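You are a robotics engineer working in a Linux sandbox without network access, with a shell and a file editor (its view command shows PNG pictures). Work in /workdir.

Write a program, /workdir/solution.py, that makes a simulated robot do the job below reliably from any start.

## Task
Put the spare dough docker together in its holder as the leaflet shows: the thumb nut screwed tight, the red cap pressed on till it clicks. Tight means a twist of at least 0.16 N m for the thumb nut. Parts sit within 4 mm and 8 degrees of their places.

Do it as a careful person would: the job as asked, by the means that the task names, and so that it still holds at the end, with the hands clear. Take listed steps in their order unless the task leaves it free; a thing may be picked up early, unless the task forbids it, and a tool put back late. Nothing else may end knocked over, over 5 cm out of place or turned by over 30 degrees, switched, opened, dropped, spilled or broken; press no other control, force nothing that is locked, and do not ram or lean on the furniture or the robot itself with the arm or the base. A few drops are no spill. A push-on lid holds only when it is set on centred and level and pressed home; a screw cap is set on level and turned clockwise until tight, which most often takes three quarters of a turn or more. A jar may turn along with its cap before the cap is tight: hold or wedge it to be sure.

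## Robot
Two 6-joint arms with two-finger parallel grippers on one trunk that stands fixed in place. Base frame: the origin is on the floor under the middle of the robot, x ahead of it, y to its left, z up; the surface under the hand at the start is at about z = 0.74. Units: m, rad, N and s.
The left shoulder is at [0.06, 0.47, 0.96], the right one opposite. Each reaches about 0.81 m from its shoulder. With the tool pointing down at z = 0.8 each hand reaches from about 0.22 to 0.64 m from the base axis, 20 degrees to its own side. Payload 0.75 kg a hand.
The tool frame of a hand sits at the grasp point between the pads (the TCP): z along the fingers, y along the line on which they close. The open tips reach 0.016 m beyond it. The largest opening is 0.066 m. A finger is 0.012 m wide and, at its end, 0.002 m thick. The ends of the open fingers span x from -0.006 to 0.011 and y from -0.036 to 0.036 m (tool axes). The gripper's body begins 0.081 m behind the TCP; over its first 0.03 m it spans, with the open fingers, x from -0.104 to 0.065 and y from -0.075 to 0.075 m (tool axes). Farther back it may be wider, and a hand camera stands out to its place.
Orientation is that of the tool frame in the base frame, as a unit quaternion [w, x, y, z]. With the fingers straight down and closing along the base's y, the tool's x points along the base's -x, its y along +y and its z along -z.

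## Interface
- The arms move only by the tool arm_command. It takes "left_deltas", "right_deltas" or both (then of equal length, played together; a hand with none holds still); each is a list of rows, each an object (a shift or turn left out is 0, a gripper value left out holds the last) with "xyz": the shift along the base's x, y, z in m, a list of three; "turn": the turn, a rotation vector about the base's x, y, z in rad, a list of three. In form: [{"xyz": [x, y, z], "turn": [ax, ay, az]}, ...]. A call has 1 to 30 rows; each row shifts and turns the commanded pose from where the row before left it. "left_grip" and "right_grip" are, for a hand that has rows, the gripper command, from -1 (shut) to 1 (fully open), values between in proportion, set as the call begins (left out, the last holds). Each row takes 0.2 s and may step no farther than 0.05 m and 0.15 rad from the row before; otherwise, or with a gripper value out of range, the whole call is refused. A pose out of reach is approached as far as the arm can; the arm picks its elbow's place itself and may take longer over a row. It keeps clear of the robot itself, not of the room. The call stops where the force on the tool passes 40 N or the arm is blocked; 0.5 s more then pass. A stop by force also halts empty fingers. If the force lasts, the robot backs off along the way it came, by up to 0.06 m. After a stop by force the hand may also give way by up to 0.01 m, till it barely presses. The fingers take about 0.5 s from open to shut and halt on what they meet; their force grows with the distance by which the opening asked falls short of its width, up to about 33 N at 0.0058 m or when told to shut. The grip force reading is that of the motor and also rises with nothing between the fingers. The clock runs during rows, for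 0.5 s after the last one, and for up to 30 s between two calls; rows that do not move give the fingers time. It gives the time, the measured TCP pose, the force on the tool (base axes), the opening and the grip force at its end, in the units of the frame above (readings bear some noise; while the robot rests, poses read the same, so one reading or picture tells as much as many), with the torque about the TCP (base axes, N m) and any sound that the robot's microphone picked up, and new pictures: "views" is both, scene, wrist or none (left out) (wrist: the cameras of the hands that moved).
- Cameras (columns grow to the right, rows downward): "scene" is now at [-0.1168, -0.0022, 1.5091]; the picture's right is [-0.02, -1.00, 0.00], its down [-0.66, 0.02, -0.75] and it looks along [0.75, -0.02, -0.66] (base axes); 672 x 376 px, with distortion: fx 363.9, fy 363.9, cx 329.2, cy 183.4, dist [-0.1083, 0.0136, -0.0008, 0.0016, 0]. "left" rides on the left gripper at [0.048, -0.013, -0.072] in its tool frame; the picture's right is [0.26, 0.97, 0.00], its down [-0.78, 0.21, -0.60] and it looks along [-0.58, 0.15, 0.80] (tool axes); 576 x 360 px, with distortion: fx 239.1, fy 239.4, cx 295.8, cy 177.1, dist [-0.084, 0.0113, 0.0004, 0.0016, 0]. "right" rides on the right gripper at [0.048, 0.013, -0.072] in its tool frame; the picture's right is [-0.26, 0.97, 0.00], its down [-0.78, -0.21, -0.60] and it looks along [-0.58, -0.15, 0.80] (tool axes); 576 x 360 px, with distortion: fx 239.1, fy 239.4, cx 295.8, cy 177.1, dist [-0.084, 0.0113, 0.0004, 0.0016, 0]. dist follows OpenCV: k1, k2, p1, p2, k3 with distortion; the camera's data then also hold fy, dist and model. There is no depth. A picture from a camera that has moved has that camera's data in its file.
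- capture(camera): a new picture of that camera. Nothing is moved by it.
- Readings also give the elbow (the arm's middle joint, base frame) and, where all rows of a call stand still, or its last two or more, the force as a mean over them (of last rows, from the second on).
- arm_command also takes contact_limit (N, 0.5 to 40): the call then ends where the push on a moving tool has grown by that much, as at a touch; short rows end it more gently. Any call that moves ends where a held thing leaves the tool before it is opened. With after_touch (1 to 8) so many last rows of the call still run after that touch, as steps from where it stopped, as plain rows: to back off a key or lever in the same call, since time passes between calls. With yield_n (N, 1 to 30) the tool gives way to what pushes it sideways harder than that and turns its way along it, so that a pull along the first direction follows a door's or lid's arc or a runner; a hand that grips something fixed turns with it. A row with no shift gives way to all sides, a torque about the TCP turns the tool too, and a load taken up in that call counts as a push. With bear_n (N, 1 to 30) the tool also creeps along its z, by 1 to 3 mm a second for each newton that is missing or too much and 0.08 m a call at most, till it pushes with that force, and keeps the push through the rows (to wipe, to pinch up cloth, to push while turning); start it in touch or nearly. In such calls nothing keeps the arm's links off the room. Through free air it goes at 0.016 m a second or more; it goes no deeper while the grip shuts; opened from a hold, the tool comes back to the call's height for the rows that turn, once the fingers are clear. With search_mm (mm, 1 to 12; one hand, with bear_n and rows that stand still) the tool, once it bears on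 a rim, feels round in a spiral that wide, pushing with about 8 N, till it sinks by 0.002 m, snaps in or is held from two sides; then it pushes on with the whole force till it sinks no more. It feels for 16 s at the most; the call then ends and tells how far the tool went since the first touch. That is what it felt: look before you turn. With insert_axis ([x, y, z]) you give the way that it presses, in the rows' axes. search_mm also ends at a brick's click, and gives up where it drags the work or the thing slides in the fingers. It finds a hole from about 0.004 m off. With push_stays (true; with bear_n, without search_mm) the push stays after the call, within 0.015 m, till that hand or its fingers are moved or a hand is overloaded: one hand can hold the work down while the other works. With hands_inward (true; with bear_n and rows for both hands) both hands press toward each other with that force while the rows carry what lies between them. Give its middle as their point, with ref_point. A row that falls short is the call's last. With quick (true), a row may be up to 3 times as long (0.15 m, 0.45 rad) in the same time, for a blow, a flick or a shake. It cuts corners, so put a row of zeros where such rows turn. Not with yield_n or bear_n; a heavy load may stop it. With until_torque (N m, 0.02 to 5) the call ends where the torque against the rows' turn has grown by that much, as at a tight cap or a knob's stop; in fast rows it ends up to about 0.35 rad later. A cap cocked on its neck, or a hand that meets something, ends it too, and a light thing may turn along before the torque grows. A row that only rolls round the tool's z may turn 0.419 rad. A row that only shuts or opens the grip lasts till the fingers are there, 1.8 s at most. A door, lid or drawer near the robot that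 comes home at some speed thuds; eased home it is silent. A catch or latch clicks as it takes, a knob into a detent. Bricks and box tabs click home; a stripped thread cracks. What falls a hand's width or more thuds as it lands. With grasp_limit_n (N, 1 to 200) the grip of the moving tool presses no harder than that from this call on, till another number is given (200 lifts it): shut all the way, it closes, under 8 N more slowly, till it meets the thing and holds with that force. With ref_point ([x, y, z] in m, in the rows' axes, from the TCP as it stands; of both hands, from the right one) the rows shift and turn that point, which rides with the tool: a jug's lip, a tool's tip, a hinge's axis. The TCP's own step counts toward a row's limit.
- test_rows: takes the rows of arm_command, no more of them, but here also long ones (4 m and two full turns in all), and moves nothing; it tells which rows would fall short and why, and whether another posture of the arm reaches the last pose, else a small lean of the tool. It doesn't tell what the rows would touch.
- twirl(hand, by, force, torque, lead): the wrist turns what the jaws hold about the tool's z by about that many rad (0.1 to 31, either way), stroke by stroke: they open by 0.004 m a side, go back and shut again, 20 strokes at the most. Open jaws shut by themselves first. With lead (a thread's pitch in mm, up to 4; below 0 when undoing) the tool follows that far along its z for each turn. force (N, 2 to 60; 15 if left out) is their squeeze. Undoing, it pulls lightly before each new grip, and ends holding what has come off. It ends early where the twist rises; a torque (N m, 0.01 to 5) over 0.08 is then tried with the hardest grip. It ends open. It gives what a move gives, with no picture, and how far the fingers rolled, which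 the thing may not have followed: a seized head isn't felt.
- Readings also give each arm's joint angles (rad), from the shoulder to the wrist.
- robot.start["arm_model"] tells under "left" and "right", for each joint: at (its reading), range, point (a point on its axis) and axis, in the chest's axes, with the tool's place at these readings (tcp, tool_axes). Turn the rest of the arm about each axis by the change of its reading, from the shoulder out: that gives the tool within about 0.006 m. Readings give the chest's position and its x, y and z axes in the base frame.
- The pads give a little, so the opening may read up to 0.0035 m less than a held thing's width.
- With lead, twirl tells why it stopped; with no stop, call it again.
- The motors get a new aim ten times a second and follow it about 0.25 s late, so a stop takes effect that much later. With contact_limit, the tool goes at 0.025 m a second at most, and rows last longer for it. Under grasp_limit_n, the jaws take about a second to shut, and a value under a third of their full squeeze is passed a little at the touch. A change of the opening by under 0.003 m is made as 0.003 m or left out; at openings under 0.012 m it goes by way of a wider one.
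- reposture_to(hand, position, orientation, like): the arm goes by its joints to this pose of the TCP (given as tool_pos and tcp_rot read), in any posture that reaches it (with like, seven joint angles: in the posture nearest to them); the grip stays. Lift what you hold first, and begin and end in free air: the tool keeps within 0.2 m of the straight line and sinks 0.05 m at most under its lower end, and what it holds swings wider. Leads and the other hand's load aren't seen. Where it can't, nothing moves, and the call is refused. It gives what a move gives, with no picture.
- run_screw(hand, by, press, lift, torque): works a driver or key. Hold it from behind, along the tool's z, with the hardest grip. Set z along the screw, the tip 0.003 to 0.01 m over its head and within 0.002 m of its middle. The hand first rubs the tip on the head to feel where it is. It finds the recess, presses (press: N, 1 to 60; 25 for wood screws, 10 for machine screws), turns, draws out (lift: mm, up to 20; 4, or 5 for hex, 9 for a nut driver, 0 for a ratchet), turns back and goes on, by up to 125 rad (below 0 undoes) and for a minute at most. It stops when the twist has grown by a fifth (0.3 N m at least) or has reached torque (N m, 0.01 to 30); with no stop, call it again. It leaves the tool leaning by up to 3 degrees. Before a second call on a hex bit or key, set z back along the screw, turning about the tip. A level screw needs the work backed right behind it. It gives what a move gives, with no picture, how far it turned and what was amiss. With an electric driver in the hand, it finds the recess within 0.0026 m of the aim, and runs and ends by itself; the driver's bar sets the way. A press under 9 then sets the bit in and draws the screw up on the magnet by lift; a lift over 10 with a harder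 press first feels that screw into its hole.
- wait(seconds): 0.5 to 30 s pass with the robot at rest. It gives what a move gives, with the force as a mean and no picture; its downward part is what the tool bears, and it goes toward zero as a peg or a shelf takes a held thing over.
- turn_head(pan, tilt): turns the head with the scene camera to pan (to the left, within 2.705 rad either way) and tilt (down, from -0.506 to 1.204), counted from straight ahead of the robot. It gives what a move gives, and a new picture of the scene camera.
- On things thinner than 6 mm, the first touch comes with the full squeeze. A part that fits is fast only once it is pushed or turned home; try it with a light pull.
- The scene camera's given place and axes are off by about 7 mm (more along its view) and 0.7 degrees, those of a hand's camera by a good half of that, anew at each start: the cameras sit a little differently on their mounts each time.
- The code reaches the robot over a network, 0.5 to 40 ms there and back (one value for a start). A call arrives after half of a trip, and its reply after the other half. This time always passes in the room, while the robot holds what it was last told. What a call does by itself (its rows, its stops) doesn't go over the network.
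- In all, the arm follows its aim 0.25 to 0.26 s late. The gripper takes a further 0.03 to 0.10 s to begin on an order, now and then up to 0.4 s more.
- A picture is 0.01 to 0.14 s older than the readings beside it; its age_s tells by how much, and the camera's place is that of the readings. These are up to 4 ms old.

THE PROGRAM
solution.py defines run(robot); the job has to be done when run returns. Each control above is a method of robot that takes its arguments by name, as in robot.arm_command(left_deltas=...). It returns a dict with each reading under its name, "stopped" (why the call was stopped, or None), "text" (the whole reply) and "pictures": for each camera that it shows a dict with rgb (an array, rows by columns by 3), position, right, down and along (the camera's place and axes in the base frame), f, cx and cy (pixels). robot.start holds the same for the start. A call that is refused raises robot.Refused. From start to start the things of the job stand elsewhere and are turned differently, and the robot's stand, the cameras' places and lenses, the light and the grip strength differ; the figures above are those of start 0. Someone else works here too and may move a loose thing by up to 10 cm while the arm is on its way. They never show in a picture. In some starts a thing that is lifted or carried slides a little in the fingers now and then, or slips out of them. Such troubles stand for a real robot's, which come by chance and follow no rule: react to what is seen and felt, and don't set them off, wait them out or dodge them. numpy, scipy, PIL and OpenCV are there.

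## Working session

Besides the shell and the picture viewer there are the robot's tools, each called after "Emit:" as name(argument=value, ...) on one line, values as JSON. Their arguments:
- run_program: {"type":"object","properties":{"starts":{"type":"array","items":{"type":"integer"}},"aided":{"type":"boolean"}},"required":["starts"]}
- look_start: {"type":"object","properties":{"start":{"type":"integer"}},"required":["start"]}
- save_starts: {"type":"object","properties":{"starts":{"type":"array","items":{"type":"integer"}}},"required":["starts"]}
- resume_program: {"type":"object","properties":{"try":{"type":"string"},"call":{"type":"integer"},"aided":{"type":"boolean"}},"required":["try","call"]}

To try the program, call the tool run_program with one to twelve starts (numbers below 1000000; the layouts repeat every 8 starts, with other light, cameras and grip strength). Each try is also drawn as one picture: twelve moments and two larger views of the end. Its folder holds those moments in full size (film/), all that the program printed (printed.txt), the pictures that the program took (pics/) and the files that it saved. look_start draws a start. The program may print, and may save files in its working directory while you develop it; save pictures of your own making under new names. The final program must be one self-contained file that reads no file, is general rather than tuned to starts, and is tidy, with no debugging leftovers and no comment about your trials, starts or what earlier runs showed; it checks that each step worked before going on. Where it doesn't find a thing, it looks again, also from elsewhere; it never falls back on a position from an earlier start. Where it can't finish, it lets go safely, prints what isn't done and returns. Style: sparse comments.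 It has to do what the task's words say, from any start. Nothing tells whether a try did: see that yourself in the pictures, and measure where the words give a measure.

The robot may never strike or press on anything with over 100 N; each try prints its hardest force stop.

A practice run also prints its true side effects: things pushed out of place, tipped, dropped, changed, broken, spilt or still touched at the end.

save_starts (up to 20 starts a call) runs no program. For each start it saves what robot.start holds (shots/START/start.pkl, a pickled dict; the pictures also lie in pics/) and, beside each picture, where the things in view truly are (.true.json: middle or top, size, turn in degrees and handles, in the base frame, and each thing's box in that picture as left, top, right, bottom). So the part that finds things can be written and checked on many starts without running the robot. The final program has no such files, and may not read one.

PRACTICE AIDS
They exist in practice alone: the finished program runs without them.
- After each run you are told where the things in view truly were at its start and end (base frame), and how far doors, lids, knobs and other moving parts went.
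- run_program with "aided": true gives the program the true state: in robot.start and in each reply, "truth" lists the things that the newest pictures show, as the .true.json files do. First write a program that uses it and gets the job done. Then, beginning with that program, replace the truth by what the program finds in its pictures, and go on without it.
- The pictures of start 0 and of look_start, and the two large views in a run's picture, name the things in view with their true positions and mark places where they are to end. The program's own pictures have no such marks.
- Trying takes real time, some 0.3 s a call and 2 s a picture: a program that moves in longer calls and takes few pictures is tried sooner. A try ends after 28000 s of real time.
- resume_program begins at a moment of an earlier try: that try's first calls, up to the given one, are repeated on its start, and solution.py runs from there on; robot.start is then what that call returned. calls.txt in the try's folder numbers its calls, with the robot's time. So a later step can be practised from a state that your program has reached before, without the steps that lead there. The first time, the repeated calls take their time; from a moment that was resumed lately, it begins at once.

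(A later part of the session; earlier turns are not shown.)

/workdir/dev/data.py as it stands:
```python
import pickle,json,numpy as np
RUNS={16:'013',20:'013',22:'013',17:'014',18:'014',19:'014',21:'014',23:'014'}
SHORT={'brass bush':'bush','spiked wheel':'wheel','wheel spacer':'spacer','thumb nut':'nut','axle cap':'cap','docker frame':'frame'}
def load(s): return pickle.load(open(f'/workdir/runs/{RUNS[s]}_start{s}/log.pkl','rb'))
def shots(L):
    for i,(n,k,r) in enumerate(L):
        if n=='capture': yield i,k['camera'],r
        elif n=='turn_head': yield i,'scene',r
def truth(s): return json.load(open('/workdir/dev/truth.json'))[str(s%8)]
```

```bash
cd /workdir && cat src/20_view.py src/30_survey.py
```

```text
class View:
    """A picture and where its camera stood."""

    def __init__(self, picture, chain=None, reply=None):
        self.rgb = picture['rgb']
        self.focal = np.array([picture['f'], picture.get('fy', picture['f'])])
        self.centre = np.array([picture['cx'], picture['cy']])
        self.dist = np.array(picture.get('dist', np.zeros(5)), float)
        self.place, self.axes = camera_pose(picture)
        self.chain = chain
        if chain:
            self.q, self.opening = chain.read_joints(reply), reply[chain.side + '_grip_width']
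            self.relocate()

    def relocate(self):
        errors, (shift, axes) = self.chain.errors, self.chain.mount
        self.tcp, self.tool, _ = self.chain.true(self.q)
        self.place = self.tcp + self.tool @ (shift + errors[9:])
        self.axes = self.tool @ turn(errors[6:9]) @ axes

    def project(self, points):
        local = (np.asarray(points) - self.place) @ self.axes
        x, y = np.moveaxis(np.clip(local[..., :2] / np.maximum(local[..., 2:], 1e-3), -1.7, 1.7), -1, 0)
        k1, k2, p1, p2, k3 = self.dist
        r = x * x + y * y
        gain = 1 + r * (k1 + r * (k2 + r * k3))
        return self.centre + self.focal * np.stack([x * gain + 2 * p1 * x * y + p2 * (r + 2 * x * x),
                                                    y * gain + 2 * p2 * x * y + p1 * (r + 2 * y * y)], -1)

    def rays(self, pixels):
        flat = (np.reshape(pixels, (-1, 1, 2)) - self.centre) / self.focal
        flat = cv2.undistortPointsIter(flat, np.eye(3), self.dist, None, None, (3, 30, 1e-8))[:, 0]
        rays = np.c_[flat, np.ones(len(flat))] @ self.axes.T
        return rays / norm(rays, axis=1, keepdims=True)

    def on_level(self, pixels, z):
        rays = self.rays(pixels)
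        return self.place + rays * (z - self.place[2]) / np.minimum(rays[:, 2:], -1e-3)

    def shows(self, pixels, margin=2):
        return ((pixels >= margin) & (pixels < np.array(self.rgb.shape[1::-1]) - margin)).all(-1)

    def sample(self, image, pixels):
        where = [pixels[..., 1], pixels[..., 0]]
        planes = np.moveaxis(np.atleast_3d(image), 2, 0)
        return np.stack([map_coordinates(p, where, np.float32, order=1, mode='nearest') for p in planes], -1)

    def colours(self):
        """Redness, blueness and lightness of each pixel, as logarithms relative to the table's."""
        image = np.log(cv2.GaussianBlur(self.rgb.astype(np.float32), (0, 0), .7) + 6)
        tones = np.dstack([image[..., 0] - image[..., 1], image[..., 2] - image[..., 1], image[..., 1]])
        some, table = tones[::3, ::3].reshape(-1, 3), np.array([-.34, .03, 4.95])
        for reach in (.2, .12):
            near = (norm(some[:, :2] - table[:2], axis=1) < reach) & (some[:, 2] > 4.1)
            if near.sum() > 100:
                table = np.median(some[near], 0)
        return np.moveaxis(tones - table.astype(np.float32), 2, 0)

    def masks(self):
        red, blue, light = self.colours()
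        grey = (red > .18) & (red < .5) & (abs(blue + .03) < .15)
        return {
            'wheel': grey & (light > -.35),
            'nut': grey & (light < -.5),
            'spacer': (red - blue > 1.12) & (blue < -.3),
            'cap': (red > .66) & (blue > -.2),
            'bush': (blue < -.15) & (light < -.3) & (red > .1) & (red < .7 - .2 * blue),
            'wood': (red > .35) & (red < .75) & (blue < -.2) & (red - blue < 1.2) & (light > -.45),
            'table': np.hypot(red, blue) < .17,
        }


def outline(kind, centre, axis, eye):
    """Points and tangents along the edges of a part that can be seen from eye."""
    shape = SHAPES[kind]
    sight = eye - centre
    axis = axis if kind == 'cap' or sight @ axis > -.002 else -axis
    front = unit(sight - axis * (sight @ axis))
    side = np.cross(axis, front)
    limb = np.arccos(min(shape.radius / max(sight @ front, 1e-6), .9))
    foot, top = -shape.height / 2, shape.wall - shape.height / 2
    arcs = [(shape.radius, foot, np.linspace(-limb, limb, 22)[1:-1])]
    if shape.bore:
        arcs += [(shape.radius, top, deg(np.arange(5, 360, 10))), (shape.bore, top, deg(np.arange(9, 360, 18)))]
    else:
        arcs += [(shape.radius, top, np.linspace(-limb, limb, 14)[1:-1])]
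    points, tangents = [], []
    for radius, level, angles in arcs:
        cos, sin = np.cos(angles)[:, None], np.sin(angles)[:, None]
        points.append(centre + axis * level + radius * (cos * front + sin * side))
        tangents.append(cos * side - sin * front)
    if kind != 'wheel':
        levels = np.linspace(foot, top, 8 if shape.bore else 14)[1:-1, None]
        for angle in (limb, -limb):
            points.append(centre + axis * levels + shape.radius * (np.cos(angle) * front + np.sin(angle) * side))
            tangents.append(np.tile(axis, (len(levels), 1)))
    return np.vstack(points), np.vstack(tangents)


def axle_outline(tip, eye):
    """Points and tangents along the edges of the axle's threaded end."""
    front = unit((eye - tip) * [1, 1, 0])
    side = np.cross(UP, front)
    levels = np.linspace(.002, .022, 16)[:, None]
    angles = deg(np.linspace(-50, 50, 6))[:, None]
    arc, along = np.cos(angles) * front + np.sin(angles) * side, np.cos(angles) * side - np.sin(angles) * front
    points = [side * AXLE_RADIUS - UP * levels, -side * AXLE_RADIUS - UP * levels, -.003 * arc, AXLE_RADIUS * arc - THREAD * UP]
    return tip + np.vstack(points), np.vstack([np.tile(UP, (32, 1)), along, along])


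def plate_outline(middle, azimuth):
    corners = np.array([[1, 1, 0], [-1, 1, 0], [-1, -1, 0], [1, -1, 0]]) * [.1105, .045, 0] @ turn(-azimuth * UP)
    runs = np.roll(corners, 1, 0) - corners
    points = middle + corners[:, None] + np.linspace(.05, .95, 10)[:, None] * runs[:, None]
    return points.reshape(-1, 3), np.repeat([unit(run) for run in runs], 10, 0)


def behind_fingers(view, points):
    sights = points + np.linspace(.01, .5, 40)[:, None, None] * (view.place - points)
    x, y, z = np.moveaxis((sights - view.tcp) @ view.tool - CORNER, -1, 0)
    inside = (z < .0005) & (x < .0005 - .2 * z) & (x > .35 * z - .0105) & (abs(y) > view.opening / 2 - .0004)
    return (inside & (abs(y) < view.opening / 2 + .002 - .445 * z)).any(0)


def fingertip(side, opening):
    """Points and tangents along the outline of a fingertip, in tool axes."""
    origins = CORNER + [[0, opening / 2, 0], [-.01, opening / 2, 0], [0, opening / 2 + .0015, 0]]
    runs = np.array([[-.01, 0, 0], [-.007, .0019, -.02], [.004, .0089, -.02]])
    points = origins[:, None] + np.linspace(.15, .85, 8)[:, None] * runs[:, None]
    return points.reshape(-1, 3) * [1, side, 1], np.repeat([unit(run) for run in runs], 8, 0) * [1, side, 1]


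def edge_normals(view, points, tangents):
    pixels = view.project(points)
    along = view.project(points + 1e-4 * tangents) - pixels
    return pixels, along[..., ::-1] * [1, -1] / np.maximum(norm(along, axis=-1, keepdims=True), 1e-9)


def edge_votes(view, points, tangents, shifts, span=1.):
    """How well the outline lies on edges, from 0 to 1, for each of its shifts."""
    pixels, normals = edge_normals(view, points + shifts[:, None], tangents)
    one, other = (view.sample(view.rgb, pixels + k * span * normals) for k in (-1, 1))
    contrast = norm(one - other, axis=-1) / ((one + other).mean(-1) / 2 + 25)
    return (np.tanh(contrast / .25) * view.shows(pixels)).mean(1)


def edge_profiles(view, points, tangents, reach):
    """Edge strength across each model point, for offsets of up to reach pixels."""
    pixels, normals = edge_normals(view, points, tangents)
    offsets = np.arange(-reach - .75, reach + .76, .25)
    spots = pixels[:, None] + offsets[:, None] * normals[:, None]
    tones = sum(view.sample(view.rgb, spots + k * normals[:, None, ::-1] * [1, -1]) for k in (-.6, .6)) / 2
    strength = norm(tones[:, 6:] - tones[:, :-6], axis=2) * view.shows(pixels)[:, None]
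    return pixels, normals, offsets[3:-3], strength, tones.mean((1, 2))


def fit_edges(views, model, start, spread, reaches=(3, 2, 1.2, .8, .8)):
    """Pulls model(x, view) onto the pictures' edges. Gives x and the share of its points that lie on one."""
    start, spread = np.array(start, float), np.array(spread, float)
    x = start.copy()
    for reach in reaches:
        rows, misses, hits = [np.eye(len(x))], [(start - x) / spread], []
        for view in views:
            pixels, normals, offsets, strength, level = edge_profiles(view, *model(x, view), 2 * reach)
            left, mid, right = strength[:, :-2], strength[:, 1:-1], strength[:, 2:]
            merit = mid * (mid >= left) * (mid > right) * np.exp(-.5 * (offsets[1:-1] / reach) ** 2)
            best = np.arange(len(merit)), merit.argmax(1)
            bend = np.maximum(2 * mid[best] - left[best] - right[best], 1e-6)
            miss = offsets[1:-1][best[1]] + np.clip((right[best] - left[best]) / bend, -1, 1) / 8
            contrast = mid[best] * (merit[best] > 0) / (level + 25)
            weight = np.clip(contrast / .25, 0, 1) / (1 + (miss / (.6 * reach)) ** 2) ** .5 / .8
            slopes = [((view.project(model(x + d, view)[0]) - pixels) * normals).sum(1) * 100
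                      for d in np.diag(spread) / 100]
            rows.append(np.array(slopes).T * weight[:, None])
            misses.append(miss * weight)
            hits.append((contrast > .1) & (abs(miss) < .8))
        x = x + spread * np.linalg.lstsq(np.vstack(rows), np.concatenate(misses), rcond=None)[0]
    return x, np.concatenate(hits).mean()


def fit_lying(views, kind, guess, level=TABLE, slack=(.01, .01, 1e-5)):
    """Centre of a part that lies flat near guess, and how well it fits."""
    start = np.r_[guess[:2], level + SHAPES[kind].height / 2]
    return fit_edges(views, lambda x, view: outline(kind, x, UP, view.place), start, slack)


def find_blobs(view):
    """Patches of a part's colour and size with table around them."""
    masks, found = view.masks(), []
    for kind, shape in SHAPES.items():
        mask = cv2.morphologyEx(masks[kind].astype(np.uint8), cv2.MORPH_CLOSE, np.ones((3, 3), np.uint8))
        _, labels, stats, _ = cv2.connectedComponentsWithStats(mask)
        for label, (x, y, w, h, area) in enumerate(stats):
            if label == 0 or not 8 <= area < 20000 or not view.shows(np.array([[x, y], [x + w, y + h]]), 3).all():
                continue
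            hull = cv2.convexHull(cv2.findNonZero((labels[y:y + h, x:x + w] == label).astype(np.uint8)) + [x, y])
            moments = cv2.moments(hull)
            if moments['m00'] < 3:
                continue
            pixel = np.array([moments['m10'], moments['m01']]) / moments['m00']
            place = view.on_level(pixel, TABLE + shape.height / 2)[0]
            if not (.15 < place[0] < 1 and abs(place[1]) < .75 and unit(view.place - place)[2] > .25):
                continue
            ring = np.array([heading(a) for a in deg(np.arange(0, 360, 15))])
            body = np.vstack([ring * shape.radius + UP * z * shape.height for z in (-.5, .4)] + [ring * shape.extent * .9])
            model = cv2.convexHull(view.project(place + body).astype(np.float32))
            size = (moments['m00'] + cv2.arcLength(hull, True) / 2) / cv2.contourArea(model)
            length = cv2.minEnclosingCircle(hull)[1] / cv2.minEnclosingCircle(model)[1]
            around = pixel + (model[:, 0] - pixel) * (1.3 + 3 / cv2.minEnclosingCircle(model)[1])
            solid = area > .4 * moments['m00']
            if solid and .4 < size < 1.7 and length < 1.4 and view.sample(masks['table'], around).mean() > .45:
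                found.append(Blob(kind, pixel, place))
    return found




def adjust(chains, marks, sightings, scatter):
    """Moves the calibrations and the marks till they explain the sightings; gives the misses in pixels.

    sightings[view] lists (mark, pixel); a mark is an index into marks or a point in tool axes.
    """
    spread = np.repeat([.02, .05, .007, .007], 3)
    first = 12 * len(chains)
    size = first + 2 * len(marks)

    def misses(view, shift=0):
        view.relocate()
        points = [view.tcp + view.tool @ m if np.ndim(m) else marks[m] + shift for m, _ in sightings[view]]
        return (view.project(points) - [pixel for _, pixel in sightings[view]]).ravel()

    views = [view for view in sightings if sightings[view]]
    for _ in range(3):
        rows = [np.diag(np.r_[np.ones(first), np.full(size - first, .05)])]
        wanted = [-c.errors / spread for c in chains] + [np.zeros(size - first)]
        for view in views:
            miss, errors = misses(view), view.chain.errors
            slopes = np.zeros((len(miss), size))
            for k in range(12):
                errors[k] += 1e-5
                slopes[:, 12 * chains.index(view.chain) + k] = (misses(view) - miss) * 1e5 * spread[k]
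                errors[k] -= 1e-5
            columns = first + 2 * np.repeat([0 if np.ndim(m) else m for m, _ in sightings[view]], 2)
            for k in range(2):
                slopes[np.arange(len(miss)), columns + k] = (misses(view, np.eye(3)[k] * 1e-5) - miss) * 100
            weight = np.repeat((scatter ** 2 + (miss.reshape(-1, 2) ** 2).sum(1) / 4) ** -.5, 2)
            rows.append(slopes * weight[:, None])
            wanted.append(-miss * weight)
        step = np.linalg.lstsq(np.vstack(rows), np.concatenate(wanted), rcond=None)[0]
        for k, chain in enumerate(chains):
            chain.errors += step[12 * k:12 * k + 12] * spread
        marks[:, :2] += step[first:].reshape(-1, 2) * 1e-3
    return {view: norm(misses(view).reshape(-1, 2), axis=1) if sightings[view] else np.zeros(0) for view in sightings}


def sight_fingers(view):
    sightings = []
    for side in (-1, 1):
        points, tangents = fingertip(side, view.opening)
        corner = CORNER + [0, side * view.opening / 2, 0]
        shift, quality = fit_edges([view], lambda x, _: (view.tcp + (points + x) @ view.tool.T, tangents @ view.tool.T),
                                   np.zeros(3), [.004, .004, 1e-5], (8, 5, 3, 2, 1))
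        if quality > .6:
            sightings.append((corner, view.project(view.tcp + view.tool @ (corner + shift))))
    return sightings


def calibrate(chains, views, parts):
    """Finds the joint zeros and camera mounts from wrist views of the parts; tells whether that held."""
    kinds, marks = np.array([p.kind for p in parts]), np.array([p.place for p in parts])
    blobs = {view: find_blobs(view) for view in views}
    for gate in (45, 30, 20, 12, 8, 5, 3):
        sightings = {view: [] for view in views}
        for view in views:
            for blob in blobs[view]:
                apart = norm(view.project(marks) - blob.pixel, axis=1) + 1e3 * (kinds != blob.kind)
                if apart.min() < gate:
                    sightings[view].append((apart.argmin(), blob.pixel))
        for view in adjust(chains, marks, sightings, gate / 6):
            view.relocate()
    for _ in range(2):
        sightings = {view: sight_fingers(view) for view in views}
        for view in views:
            for i, (kind, mark) in enumerate(zip(kinds, marks)):
                if view.shows(view.project(mark), 12) and norm(mark - view.place) < .5:
                    place, quality = fit_lying([view], kind, mark)
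                    if quality > .72:
                        sightings[view].append((i, view.project(place)))
        misses = adjust(chains, marks, sightings, .15)
    good = [sum((misses[view] < 1).sum() - 2 for view in views if view.chain is chain) for chain in chains]
    return min(good) >= 15


def register(scene, parts):
    """Corrects the place and axes of the scene camera from parts whose places are known."""
    pairs = [(min((p.place for p in parts if p.kind == blob.kind), key=lambda m: norm(m - blob.place)), blob.pixel)
             for blob in find_blobs(scene) if any(p.kind == blob.kind for p in parts)]
    marks, pixels = (np.array(column) for column in zip(*pairs))
    place, axes = scene.place, scene.axes

    def misses(x):
        scene.place, scene.axes = place + x[:3] * .02, turn(x[3:] * .02) @ axes
        return np.r_[(scene.project(marks) - pixels).ravel(), x / 2]

    misses(least_squares(misses, np.zeros(6), loss='soft_l1').x)


def spike_phase(views, centre):
    """The bearing of one spike of a level wheel."""
    angles, total = deg(np.arange(0, 360, 3)), 0
    ring = np.array([heading(angle) for angle in angles])
    for view in views:
        pixels = view.project(centre + .023 * ring)
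        weight = np.clip(ring @ unit((view.place - centre) * [1, 1, 0]) + .6, 0, 1) * view.shows(pixels)
        tone = view.sample(view.rgb, pixels)[:, 0]
        total += (weight * (tone - tone.mean()) * np.exp(12j * angles)).sum() / norm(view.place - centre)
    return np.angle(total) / 12


def take_stock(views):
    """The parts that lie flat on the table in these views."""
    groups = []
    for blob in (blob for view in views for blob in find_blobs(view)):
        group = next((g for g in groups if g[0].kind == blob.kind and norm(g[0].place - blob.place) < .012), None)
        if group is None:
            groups.append(group := [])
        group.append(blob)
    parts = []
    for group in sorted(groups, key=lambda g: -len(g) * (.4 if g[0].kind in ('wheel', 'bush') else 1)):
        kind, guess = group[0].kind, np.median([blob.place for blob in group], 0)
        if any(norm(p.place - guess) < .8 * (SHAPES[kind].extent + SHAPES[p.kind].extent) for p in parts):
            continue
        fits = {view: fit_lying([view], kind, guess) for view in views if view.shows(view.project(guess))}
        good = [view for view in fits if fits[view][1] > .47]
        if min(len(good), len(group)) >= min(2, len(views)):
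            place = np.median([fits[view][0] for view in good], 0)
            parts.append(Part(kind, place, spike_phase(good, place) if kind == 'wheel' else 0))
    return parts
```

```bash
cd /workdir && cat src/40_arm.py src/50_plan.py src/60_job.py
```

```text
class Link:
    """The robot and its newest readings."""

    def __init__(self, robot):
        self.robot, self.reply = robot, robot.start

    def call(self, name, **arguments):
        self.reply = getattr(self.robot, name)(**arguments)
        return self.reply

    def picture(self, camera):
        return self.robot.capture(camera=camera)['pictures'][camera]


class Arm:
    """Moves one arm in joint space, allowing for the play and sag of its joints."""

    def __init__(self, link, side):
        self.link, self.side, self.chain = link, side, Chain(link.reply, side)
        self.outward = np.sign(self.chain.shoulder[1])
        self.resync()

    def resync(self):
        self.command, self.command_pose = self.q, self.chain.read_pose(self.link.reply)

    def reading(self, name):
        return np.array(self.link.reply[f'{self.side}_{name}'])

    @property
    def q(self):
        return self.chain.read_joints(self.link.reply)

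    @property
    def axes(self):
        return self.chain.true(self.q)[1]

    def point(self, at=CORNER, q=None):
        p, R, _ = self.chain.true(self.q if q is None else q)
        return p + R @ at

    def radial(self, place):
        return bearing(place - self.chain.shoulder)

    def reach(self, place):
        return norm((place - self.chain.shoulder)[:2])

    def solve(self, place, R=None, at=CORNER, near=None):
        """Joints that bring the tool's point at to place, with the wrist unflipped or as in near; else None."""
        R = attitude(self.radial(place), TILT) if R is None else R
        waist = self.radial(place) * np.sign(self.chain.axes[0, 2])
        seeds = [near] if near is not None else [np.array([waist, .5, 1.4, 0, pitch, 0]) for pitch in (.6, -.6)]
        found = [self.chain.inverse(place - R @ at, R, seed) for seed in seeds]
        return min((q for q in found if q is not None), key=lambda q: abs(q[3]), default=None)

    def need(self, *arguments, **options):
        q = self.solve(*arguments, **options)
        if q is None:
            raise Setback(f'the {self.side} arm cannot reach there')
        return q

    def lead(self, goal, q, boost=0):
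        """The command that brings the joints from q to goal and leaves the others in the middle of their play."""
        falling = np.array([2.5, 10 + 45 * self.reach(self.point(q=goal)), 14, 3, 7, 3]) / 1e3
        rising = np.array([-2.5, 4, -3, -3, -3, -3]) / 1e3
        moving = goal - np.where(goal > q, rising, falling) + boost * np.sign(goal - q)
        return np.where(abs(goal - q) > 2e-4, moving, q - (falling + rising) / 2)

    def send(self, commands, step=.02, rest=1, opening=None, **options):
        """Plays joint commands as rows; gives why it stopped, or None."""
        rows = []
        for goal in commands:
            way = norm(self.chain.forward(goal)[0] - self.command_pose[0])
            count = int(max(way / step, abs(goal - self.command).max() / .07)) + 1
            for q in np.linspace(self.command, goal, count + 1)[1:]:
                (p, R, _), (old_p, old_R) = self.chain.forward(q), self.command_pose
                # The robot rounds each row, so round here and carry the remainder.
                shift, twist = (p - old_p).round(4), deg(np.degrees(rotvec(R @ old_R.T)).round(2))
                rows.append({'xyz': shift.tolist(), 'turn': twist.tolist()})
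                self.command_pose = old_p + shift, turn(twist) @ old_R
            self.command = goal
        rows += [{}] * rest
        if opening is not None:
            options[f'{self.side}_grip'] = float(np.clip(opening / .033 - 1, -1, 1))
        for first in range(0, len(rows), 30):
            reply = self.link.call('arm_command', **{f'{self.side}_deltas': rows[first:first + 30]}, **options)
            if reply['stopped'] or 'now the measured' in reply['text']:
                self.resync()
                return reply['stopped'] or 'fell short'
        return None

    def go(self, *path, **options):
        stop = self.send([self.lead(b, a) for a, b in zip((self.q,) + path, path)], **options)
        if stop and stop != 'fell short':
            raise Setback(f'the {self.side} arm stopped: {stop}')

    def travel(self, goal):
        """A long move through free air."""
        command = np.clip(self.lead(goal, self.q), *self.chain.limits.T)
        p, R, _ = self.chain.forward(command)
        try:
            reply = self.link.call('reposture_to', hand=self.side, position=p.tolist(),
                                   orientation=np.roll(Rotation.from_matrix(R).as_quat(), 1).tolist(),
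                                   like=np.insert(command, 2, 0).tolist())
        except self.link.robot.Refused:
            return self.go(goal)
        self.command, self.command_pose = command, (p, R)
        if reply['stopped']:
            self.resync()
            raise Setback(f"the {self.side} arm stopped: {reply['stopped']}")

    def grip(self, opening):
        self.send([], rest=3, opening=opening)

    def look(self):
        return View(self.link.picture(self.side), self.chain, self.link.reply)

    def swung(self, q, shift):
        """The joints q with the hand taken sideways, to the left, by the waist."""
        return q + np.eye(6)[0] * shift / self.reach(self.point(q=q)) * np.sign(self.chain.axes[0, 2])

    def motion(self, at):
        """How the tool's point moves and the tool turns with each joint."""
        _, R, J = self.chain.true(self.q)
        return J[:3] + np.cross(J[3:].T, R @ at).T, J[3:]

    def trim(self, goal, at, tolerance, rounds=10):
        """Sets the point where sinking by the shoulder will take it to goal; gives the miss that is left."""
        boost, across = np.zeros(6), turn(-self.radial(goal) * UP)[:2]
        for left in range(rounds, -1, -1):
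            q, place, (moves, turns) = self.q, self.point(at), self.motion(at)
            landing = across @ (np.eye(3) - np.outer(moves[:, 1], UP) / moves[2, 1])
            miss = landing @ (goal - place)
            wrong = abs(miss) > tolerance
            if not wrong.any() or not left:
                return miss
            wrist = turns[:, 3:]
            pitch = np.r_[0, 0, 0, wrist.T @ np.linalg.solve(wrist @ wrist.T + 1e-3 * np.eye(3), across[1])]
            levers = np.array([pitch, np.eye(6)[0]])[wrong].T
            change = levers @ np.linalg.solve((landing @ moves @ levers)[wrong], miss[wrong])
            self.send([self.lead(q + change, q, boost)])
            stuck = (self.q - q) * np.sign(change) < abs(change) / 3
            boost = (boost + [7e-4, 0, 0, 1e-3, 2e-3, 1e-3]) * stuck

    def sink(self, depth, at=CORNER):
        """Lowers the point with the shoulder alone, which keeps its place over the goal."""
        q = self.q
        if self.send([self.lead(q - np.eye(6)[1] * depth / self.motion(at)[0][2, 1], q)], step=.006):
            raise Setback(f'the {self.side} arm stopped on its way down')

    def relax(self):
        self.send([self.lead(self.q, self.q)])


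def hand_points(opening):
    """Points over the gripper, in tool axes, and the room that each should keep."""
    fingers = [[x, side * (opening / 2 + y), CORNER[2] - back]
               for back in (0, .005, .012, .022, .035, .06, .085) for side in (-1, 1)
               for x in np.linspace(CORNER[0] + .2 * back, CORNER[0] - .01 - .35 * min(back, .06), 3)
               for y in (0, min(.0015 + .445 * back, .028))]
    rail = grid([-.035, 0, .035], np.linspace(-.075, .075, 7), [-.081, -.11])
    cameras = np.vstack([grid([-.104, -.07], [-.028, 0, .028], [-.081, -.12]), grid([.062], [-.022, .022], [-.075, -.095])])
    wrist = grid([-.035, .035], [-.035, .035], [-.14, -.17, -.2, -.23])
    points = np.vstack([fingers, rail, cameras, wrist])
    return points, np.minimum(.002 + .12 * (CORNER[2] - points[:, 2]), .012)


class Room:
    """What stands on the table."""
    # From and to along the handle, half width and top of the plate, the block, the cheeks with the handle.
    HOLDER = np.array([[-.035, .186, .045, PLATE_TOP], [-.014, .072, .017, TABLE + .026], [.042, .195, .017, TABLE + .112]])

    def __init__(self, tip, along, parts):
        self.tip, self.along, self.parts = tip, along, parts

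    def distances(self, points, but):
        x, y, _ = ((points - self.tip) @ turn(bearing(self.along) * UP)).T
        z = points[:, 2]
        gaps = [np.array([np.maximum(near - x, x - far), abs(y) - half, z - top]) for near, far, half, top in self.HOLDER]
        posts = [(self.tip, SHAPES['wheel'].extent, AXLE_TOP)]
        posts += [(p.place, SHAPES[p.kind].extent, TABLE + SHAPES[p.kind].height) for p in self.parts if p is not but]
        gaps += [np.array([norm((points - place)[:, :2], axis=1) - radius, z - top]) for place, radius, top in posts]
        return np.min([norm(np.maximum(gap, 0), axis=0) + np.minimum(gap.max(0), 0) for gap in gaps], 0)

    def clearance(self, arm, postures, opening, but=None):
        """The least room that the gripper has to spare in these postures."""
        points, margins = hand_points(opening)
        poses = [arm.chain.true(q) for q in postures]
        return (self.distances(np.vstack([p + points @ R.T for p, R, _ in poses]), but) - np.tile(margins, len(poses))).min()


Pick = namedtuple('Pick', 'cost clearance arm part azimuth high looks')


def opening_for(kind):
    return 2 * SHAPES[kind].radius + (.008 if kind == 'wheel' else .013)


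def grip_azimuth(part, wish):
    """The nearest direction of the fingers that suits the part: a wheel is gripped between its spikes."""
    return wish + wrap(part.phase + deg(15) - wish, deg(30)) * (part.kind == 'wheel')


def grip_place(part):
    return part.place - UP * (.001 if part.kind == 'wheel' else SHAPES[part.kind].height / 2 - .001)


def over(arm, goal, height):
    """The place at that height from which sinking by the shoulder leads to goal."""
    return goal + height * (UP + heading(arm.radial(goal)) * (arm.chain.shoulder - goal)[2] / arm.reach(goal))


def plan_pick(room, arm, part, azimuth):
    """The postures for taking a part with the fingers pointing toward azimuth, or None."""
    R, goal = attitude(azimuth, TILT), grip_place(part)
    down = arm.solve(goal, R)
    if down is None:
        return None
    above = arm.solve(over(arm, goal, .013), R, near=down)
    look = arm.solve(goal + .035 * UP - .015 * heading(azimuth), R, near=down)
    high = arm.solve(np.r_[(goal - .02 * heading(azimuth))[:2], HIGH])
    if above is None or look is None or high is None:
        return None
    yaw, opening = wrap(azimuth - arm.radial(goal)), opening_for(part.kind)
    options = []
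    for shift in (.04 * arm.outward, -.04 * arm.outward):
        aside = arm.swung(look, shift)
        path = [down, above, look, *np.linspace(aside, high, 5), *np.linspace(look, high, 5)]
        options.append((min(room.clearance(arm, path, opening, part), .004), aside))
    clearance, aside = max(options, key=lambda option: option[0])
    straight_wrist = max(0, .2 - min(abs(down[4]), abs(look[4]))) + (down[4] * look[4] < 0)
    stretched = max(0, .45 - down[2])
    cost = yaw ** 2 + 3 * straight_wrist + stretched + (.004 - clearance) * (30 if clearance > 0 else 300)
    return Pick(cost, clearance, arm, part, azimuth, high, (aside, look))


def best_pick(room, arms, parts):
    """The easiest way to take one of the parts, or None."""
    plans = []
    for part in parts:
        for arm in arms:
            middle, step = grip_azimuth(part, arm.radial(part.place)), 30 if part.kind == 'wheel' else 15
            if arm.reach(part.place) < .76:
                plans += [plan_pick(room, arm, part, middle + deg(yaw)) for yaw in range(-60, 61, step)]
    return min((plan for plan in plans if plan and plan.clearance > -.004), key=lambda plan: plan.cost, default=None)


class Job:
    # Where the left hand looks at the table from (x, y, z, azimuth, tilt); the right hand mirrors it.
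    TOUR = [(.30, .30, .99, 0, 15), (.30, .08, .99, 0, 15), (.45, .14, .99, 0, 20), (.50, .40, .99, -80, 20),
            (.46, .16, 1., -60, 25), (.38, .02, 1., -50, 30), (.36, .22, 1.08, -30, 5)]

    def __init__(self, robot):
        self.link = Link(robot)
        self.arms = [Arm(self.link, side) for side in ('left', 'right')]
        self.done = 0
        self.room = self.tip = self.scene = self.arm = self.hold = self.pick = None

    def park(self, arm):
        arm.travel(arm.need(np.array([.42, .4 * arm.outward, HIGH])))

    def tour(self):
        views = []
        for arm in self.arms:
            arm.grip(.066)
            for x, y, z, azimuth, tilt in self.TOUR:
                R = attitude(deg(azimuth) * arm.outward, deg(tilt))
                arm.travel(arm.need(np.array([x, y * arm.outward, z]), R, np.zeros(3)))
                views.append(arm.look())
            self.park(arm)
        return views

    def survey(self):
        for arm in self.arms:
            self.park(arm)
        self.scene = View(self.link.call('turn_head', pan=0, tilt=.85)['pictures']['scene'])
        views = self.tour()
        if not calibrate([arm.chain for arm in self.arms], views, take_stock([self.scene])):
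            raise Trouble('the hand cameras could not be matched to the table')
        holder = find_holder(views)
        if holder is None:
            raise Trouble('the holder was not found')
        self.room, self.tip = Room(*holder, take_stock(views)), holder[0]
        register(self.scene, self.room.parts)
        dev.survey(self, views)  #DEV

    def choose(self, kind):
        """Plans to take a part of this kind, looking again with the head and then the hands if none is known."""
        for look_again in (None, self.overview, self.tour):
            if look_again:
                self.room.parts = take_stock(look_again())
            pick = best_pick(self.room, self.arms, [part for part in self.room.parts if part.kind == kind])
            if pick:
                return pick
        raise Trouble(f'no {kind} was found within reach')

    def overview(self):
        self.scene.rgb = self.link.picture('scene')['rgb']
        return [self.scene]

    def fetch(self, kind):
        self.pick = pick = self.choose(kind)
        self.arm = arm = pick.arm
        arm.grip(opening_for(kind))
        arm.travel(pick.high)
        arm.travel(pick.looks[0])
        views = [arm.look()]
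        arm.go(pick.looks[1])
        views.append(arm.look())
        place, quality = fit_near(views, kind, pick.part.place, .008)
        part = Part(kind, place, spike_phase(views, place) if kind == 'wheel' else 0)
        dev.lying(self, views, part, quality)  #DEV
        self.room.parts = [other for other in self.room.parts if other is not pick.part]
        if quality < .55:
            raise Setback(f'the {kind} is not where it was')
        goal, R = grip_place(part), attitude(grip_azimuth(part, pick.azimuth), TILT)
        arm.go(arm.need(over(arm, goal, .013), R, near=arm.q))
        miss = arm.trim(goal, CORNER, np.array([.001, .0008]))
        for extra in (0, .001, .002, .003):
            if arm.point()[2] < goal[2] + .0008:
                break
            arm.sink(arm.point()[2] - goal[2] + extra)
            dev.show(arm, 'sink', goal)  #DEV
        arm.relax()
        arm.grip(0)
        dev.show(arm, f'shut (trim {miss * 1e3})', goal)  #DEV
        axes = arm.axes
        centre = (place - arm.point(np.zeros(3))) @ axes * [1, 0, 1]
        self.hold = Hold(kind, centre, np.arctan2(-axes[2, 0], -axes[2, 2]))
        self.check_grip()
        arm.go(pick.looks[1])
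        arm.travel(pick.high)

    def check_grip(self):
        if not -.005 < self.arm.reading('grip_width') - 2 * SHAPES[self.hold.kind].radius < .002:
            raise Setback(f'the {self.hold.kind} is not properly in the fingers')

    def on_axle(self, level, yaw=0, near=None, place=None):
        """Joints that hold the part level and in line with the axle, its centre at this height."""
        place = np.r_[(self.tip if place is None else place)[:2], level]
        return self.arm.need(place, attitude(self.arm.radial(place) + yaw, self.hold.tilt), self.hold.centre, near)

    def sight(self):
        """Measures the axle's top and the held part from two sides."""
        arm = self.arm
        q = self.on_axle(self.tip[2] + SHAPES[self.hold.kind].height / 2 + .018)
        views = []
        for shift in (.025, -.025):
            arm.go(arm.swung(q, shift * arm.outward))
            views.append(arm.look())
        self.check_grip()
        tip, quality = fit_axle(views, self.tip, .008)
        hold, fit = fit_held(views, self.hold)
        dev.sighted(self, views, tip, quality, hold, fit)  #DEV
        if quality < .45:
            raise Setback('the axle was not seen')
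        self.tip, self.hold = tip, hold

    def enter(self, offset):
        """Lowers the part over the axle's top; tells whether it went on."""
        arm, at = self.arm, self.hold.centre
        touch = self.tip + UP * SHAPES[self.hold.kind].height / 2 + offset * heading(arm.radial(self.tip))
        arm.go(self.on_axle(touch[2] + .009, place=touch))
        miss = arm.trim(touch, at, .0004, 14)
        dev.show(arm, f'above (trim {miss * 1e3})', touch, at)  #DEV
        for push in (.006, .008, .011):
            arm.sink(arm.point(at)[2] - touch[2] + push, at)
            dev.show(arm, 'enter', touch, at)  #DEV
            if arm.point(at)[2] < touch[2] - .004:
                return True
        arm.go(self.on_axle(touch[2] + .02))
        return False

    def thread(self):
        self.arm.travel(self.on_axle(HIGH))
        for offset in (0, 0, .0013, -.0013, .0026, -.0026):
            self.sight()
            if self.enter(offset):
                return
        raise Setback(f'the {self.hold.kind} does not go on the axle')

    def lower(self, level):
        arm, at = self.arm, self.hold.centre
        while (now := arm.point(at)[2]) > level + .003:
            arm.go(*[self.on_axle(z) for z in np.linspace(now, max(level, now - .03), 4)[1:]], step=.008)
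            dev.show(arm, 'lower', np.r_[self.tip[:2], level], at)  #DEV
            if arm.point(at)[2] > now - .001:
                break

    def withdraw(self):
        """Opens the fingers and takes them back from the axle."""
        arm = self.arm
        arm.grip(.066 if self.hold.kind == 'wheel' else opening_for(self.hold.kind))
        start, back = arm.point(), -heading(arm.radial(self.tip))
        arm.go(arm.need(start + .008 * back + .008 * UP), arm.need(start + .05 * back + .03 * UP))
        view = arm.look()
        arm.go(arm.need(start + .07 * back + .06 * UP))
        arm.travel(arm.need(np.r_[(start + .07 * back)[:2], HIGH]))
        return view

    def mount(self, kind):
        seat = np.r_[self.tip[:2], COLLAR + sum(SHAPES[k].height for k in ORDER[:self.done]) + SHAPES[kind].height / 2]
        self.fetch(kind)
        self.thread()
        self.lower(seat[2] + .002)
        view = self.withdraw()
        place, quality = fit_near([view], kind, np.r_[self.tip[:2], seat[2]], .002)
        dev.seated(self, view, kind, place, quality, seat)  #DEV
        self.park(self.arm)

    def work(self):
        if self.room is None:  #DEV
            self.survey()
        for kind in ORDER[self.done:13]:
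            dev.checkpoint(self)  #DEV
            self.mount(kind)
            self.done += 1
        dev.checkpoint(self)  #DEV
```

```bash
cd /workdir && cat dev/harness.py dev/lib.py build.py /tmp/t2.py
```

```text
import pickle, os, re, io, time, traceback
np.set_printoptions(precision=1, suppress=True, linewidth=200)
SHORT = {'brass bush': 'bush', 'spiked wheel': 'wheel', 'wheel spacer': 'spacer', 'thumb nut': 'nut', 'axle cap': 'cap', 'docker frame': 'frame'}
class Spy:
    def __init__(s, robot): s.r = robot; s.start = robot.start; s.Refused = robot.Refused; s.n = 0; s.log = []; s.truth = None
    def __getattr__(s, name):
        def call(**k):
            try: r = getattr(s.r, name)(**k)
            except s.Refused as e:
                print('   REFUSED', s.n, name, str(e)[:200]); raise
            s.n += 1
            if r.get('truth'): s.truth = r['truth']
            ex = [l for l in r.get('text', '').split('\n') if not re.match(r'(clock|left_|right_|chest|head|left joints|right joints|pictures)', l)]
            if name != 'capture' and (ex or r.get('stopped')): print('   !', s.n, name, str(ex)[:300], r.get('stopped'))
            s.log.append((name, k, {a: b for a, b in r.items() if a not in ('pictures', 'truth')}))
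            return r
        return call
def plain(x):
    if isinstance(x, View): return {**{k: v for k, v in x.__dict__.items() if k != 'chain'}, 'side': x.chain and x.chain.side}
    if isinstance(x, tuple): return tuple(plain(i) for i in x)
    if isinstance(x, list): return [plain(i) for i in x]
    return x
class Dev:
    def __init__(s): s.rec = []; s.cps = {}
    def near(s, kind, p):
        T = [t for t in (s.spy.truth or []) if SHORT.get(t['name']) == kind]
        if not T: return ''
        t = min(T, key=lambda t: norm(np.array(t['centre']) - p))
        return f"T{(np.array(t['centre']) - p) * 1e3} yaw {t['yaw']} tilt {t['tilt']}"
    def survey(s, job, views):
        s.rec.append(('survey', plain(views), plain(job.scene)))
        print('stock', [sum(p.kind == k for p in job.room.parts) for k in SHAPES], 'tip', job.tip * 1e3, np.degrees(bearing(job.room.along)).round(1))
        for a in job.arms: print('  cal', np.degrees(a.chain.errors[:9]), a.chain.errors[9:] * 1e3)
    def lying(s, job, views, part, q):
        s.rec.append(('lying', plain(views), plain(part), q, plain(job.pick.part))); a = job.arm
        print(f"  lying #{s.spy.n} {a.side} {part.place * 1e3} d{(part.place - job.pick.part.place) * 1e3} ph {np.degrees(wrap(part.phase - job.pick.part.phase, deg(30))):.1f} q {q:.2f} yaw {np.degrees(job.pick.azimuth - a.radial(part.place)):.0f} clr {job.pick.clearance * 1e3:.0f}", s.near(part.kind, part.place))
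    def show(s, arm, msg, ref, at=CORNER):
        B = turn(-arm.radial(ref) * UP)
        print(f"    {msg} #{s.spy.n} {B @ (arm.point(at) - ref) * 1e3} e{((arm.q - arm.command) * 1e3).round().astype(int)} F{B @ arm.reading('contact_force')} w{arm.reading('grip_width') * 1e3:.1f}")
    def sighted(s, job, views, tip, q, hold, fit):
        s.rec.append(('sight', plain(views), tip, q, plain(hold), fit, plain(job.hold), job.tip)); a = job.arm; B = turn(-a.radial(tip) * UP)
        print(f"  sight #{s.spy.n} tip {tip * 1e3} d{B @ (tip - job.tip) * 1e3} q {q:.2f} hold {hold.centre * 1e3} {np.degrees(hold.tilt):.1f} d{attitude(0, TILT) @ (hold.centre - job.hold.centre) * 1e3} {np.degrees(hold.tilt - job.hold.tilt):.1f} q {fit:.2f}", s.near(hold.kind, a.point(hold.centre)))
    def seated(s, job, view, kind, place, q, seat):
        s.rec.append(('seated', plain([view]), kind, place, q, seat))
        print(f"  seated #{s.spy.n} {(place - seat) * 1e3} q {q:.2f}", s.near(kind, seat), '| frame', s.near('frame', job.room.tip + [.091, 0, -.086]))
    def checkpoint(s, job):
        print(f"== {job.done} {(ORDER + ['end'])[job.done]} call {s.spy.n} t {job.link.reply['clock']:.0f}")
        s.cps[s.spy.n] = pickle.loads(pickle.dumps(dict(done=job.done, tip=job.tip, room=(job.room.tip, job.room.along, plain(job.room.parts)), scene=plain(job.scene),
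            arms=[(a.chain.errors, a.command, a.command_pose) for a in job.arms])))
dev = Dev()
def run(robot):
    dev.spy = spy = Spy(robot); start = robot.start
    if RESUME:
        old = pickle.load(open(f'/workdir/runs/{RESUME[0]}/dev.pkl', 'rb')); spy.start = start = old['start']; spy.n = RESUME[1]
    job = Job(spy)
    if RESUME:
        c = old['cps'][RESUME[1]]; job.link.reply = {**old['start'], **robot.start}; job.done, job.tip = c['done'], c['tip']
        job.room = Room(*c['room'][:2], [Part(*p) for p in c['room'][2]]); job.scene = View.__new__(View); job.scene.__dict__.update(c['scene'], chain=None)
        for a, (e, cm, cp) in zip(job.arms, c['arms']): a.chain.errors[:] = e; a.command, a.command_pose = cm, cp
    t0 = time.time()
    try: (EXPERIMENT or Job.work)(job)
    except Exception: traceback.print_exc()
    finally:
        print('calls', spy.n, 'clock', job.link.reply['clock'], 'real', round(time.time() - t0))
        pickle.dump(dict(start=start, rec=dev.rec, cps=dev.cps, log=spy.log), open('dev.pkl', 'wb'))
EXPERIMENT = RESUME = None
import glob,sys,time
sys.path.insert(0,'/workdir/dev')
exec(''.join(open(f).read() for f in sorted(glob.glob('/workdir/src/*.py'))))
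import data
from PIL import Image
np.set_printoptions(precision=2,suppress=True,linewidth=190)
def views_of(L):
    ch={h:Chain(L[0][2],h) for h in ('left','right')}
    V=[]
    for i,h,r in data.shots(L):
        v=View(r['pictures'][h],ch.get(h),r); v.i=i; v.h=h; V.append(v)
    return ch,V
def tile(v,ctr,pts=(),w=90,hh=70,s=4,gam=.7,text=''):
    u=v.project(ctr); x0,y0=int(u[0])-w//2,int(u[1])-hh//2
    im=np.array(Image.fromarray((255*(v.rgb/255.)**gam).astype('uint8')).crop((x0,y0,x0+w,y0+hh)).resize((w*s,hh*s),Image.BICUBIC))
    if len(pts):
        for P in (v.project(pts)-[x0,y0]+.5)*s-.5: cv2.circle(im,(int(round(P[0])),int(round(P[1]))),1,(255,0,255),-1)
    im=np.ascontiguousarray(im[::-1,::-1]) if v.chain else im
    cv2.putText(im,text,(2,12),0,.45,(255,255,0),1)
    return im
def sheet(T,c=5,f='/tmp/m.png'):
    T=list(T)+[np.zeros_like(T[0])]*(-len(T)%c)
    Image.fromarray(np.vstack([np.hstack(T[i:i+c]) for i in range(0,len(T),c)])).save(f)
def calibrated(s):
    import pickle
    E,marks=pickle.load(open('/workdir/dev/cal.pkl','rb'))[s]
    ch,V=views_of(data.load(s))
    for h in ch: ch[h].errors[:]=E[h]
    for v in V:
        if v.chain: v.relocate()
    return ch,V,marks
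"""build.py final | dev [RUN CALL] [experiment.py]"""
import glob, sys, re
src = ''.join(open(f).read() for f in sorted(glob.glob('/workdir/src/*.py')))
a = sys.argv[1:]
if a[0] == 'final':
    src = ''.join(l for l in src.splitlines(True) if not l.rstrip().endswith('#DEV'))
else:
    src += open('/workdir/dev/harness.py').read()
    if len(a) > 2: src += f'RESUME = ({a[1]!r}, {int(a[2])})\n'
    if a[-1].endswith('.py'): src += open(a[-1]).read()
compile(src, 'solution.py', 'exec')
open('/workdir/solution.py', 'w').write(src)
import sys; sys.path.insert(0,'/workdir/dev')
from lib import *
import pickle
TIPS={}
for s in data.RUNS:
    ch,V,M=calibrated(s)
    W=[v for v in V if v.h=='left'][:9]+[v for v in V if v.h=='right'][:9]
    t0=time.time(); tip,along=find_holder(W)
    C=[v for v in V[1:] if v.shows(v.project(tip-.01*UP),2) and norm(v.place-tip)<.21]
    x,q=fit_axle(C,tip,.01); TIPS[s]=x
    print('==',s,tip*1e3,np.degrees(bearing(along)).round(1),(x-tip)*1e3,round(q,2),len(C),round(time.time()-t0,1))
pickle.dump(TIPS,open('dev/tips.pkl','wb'))
```

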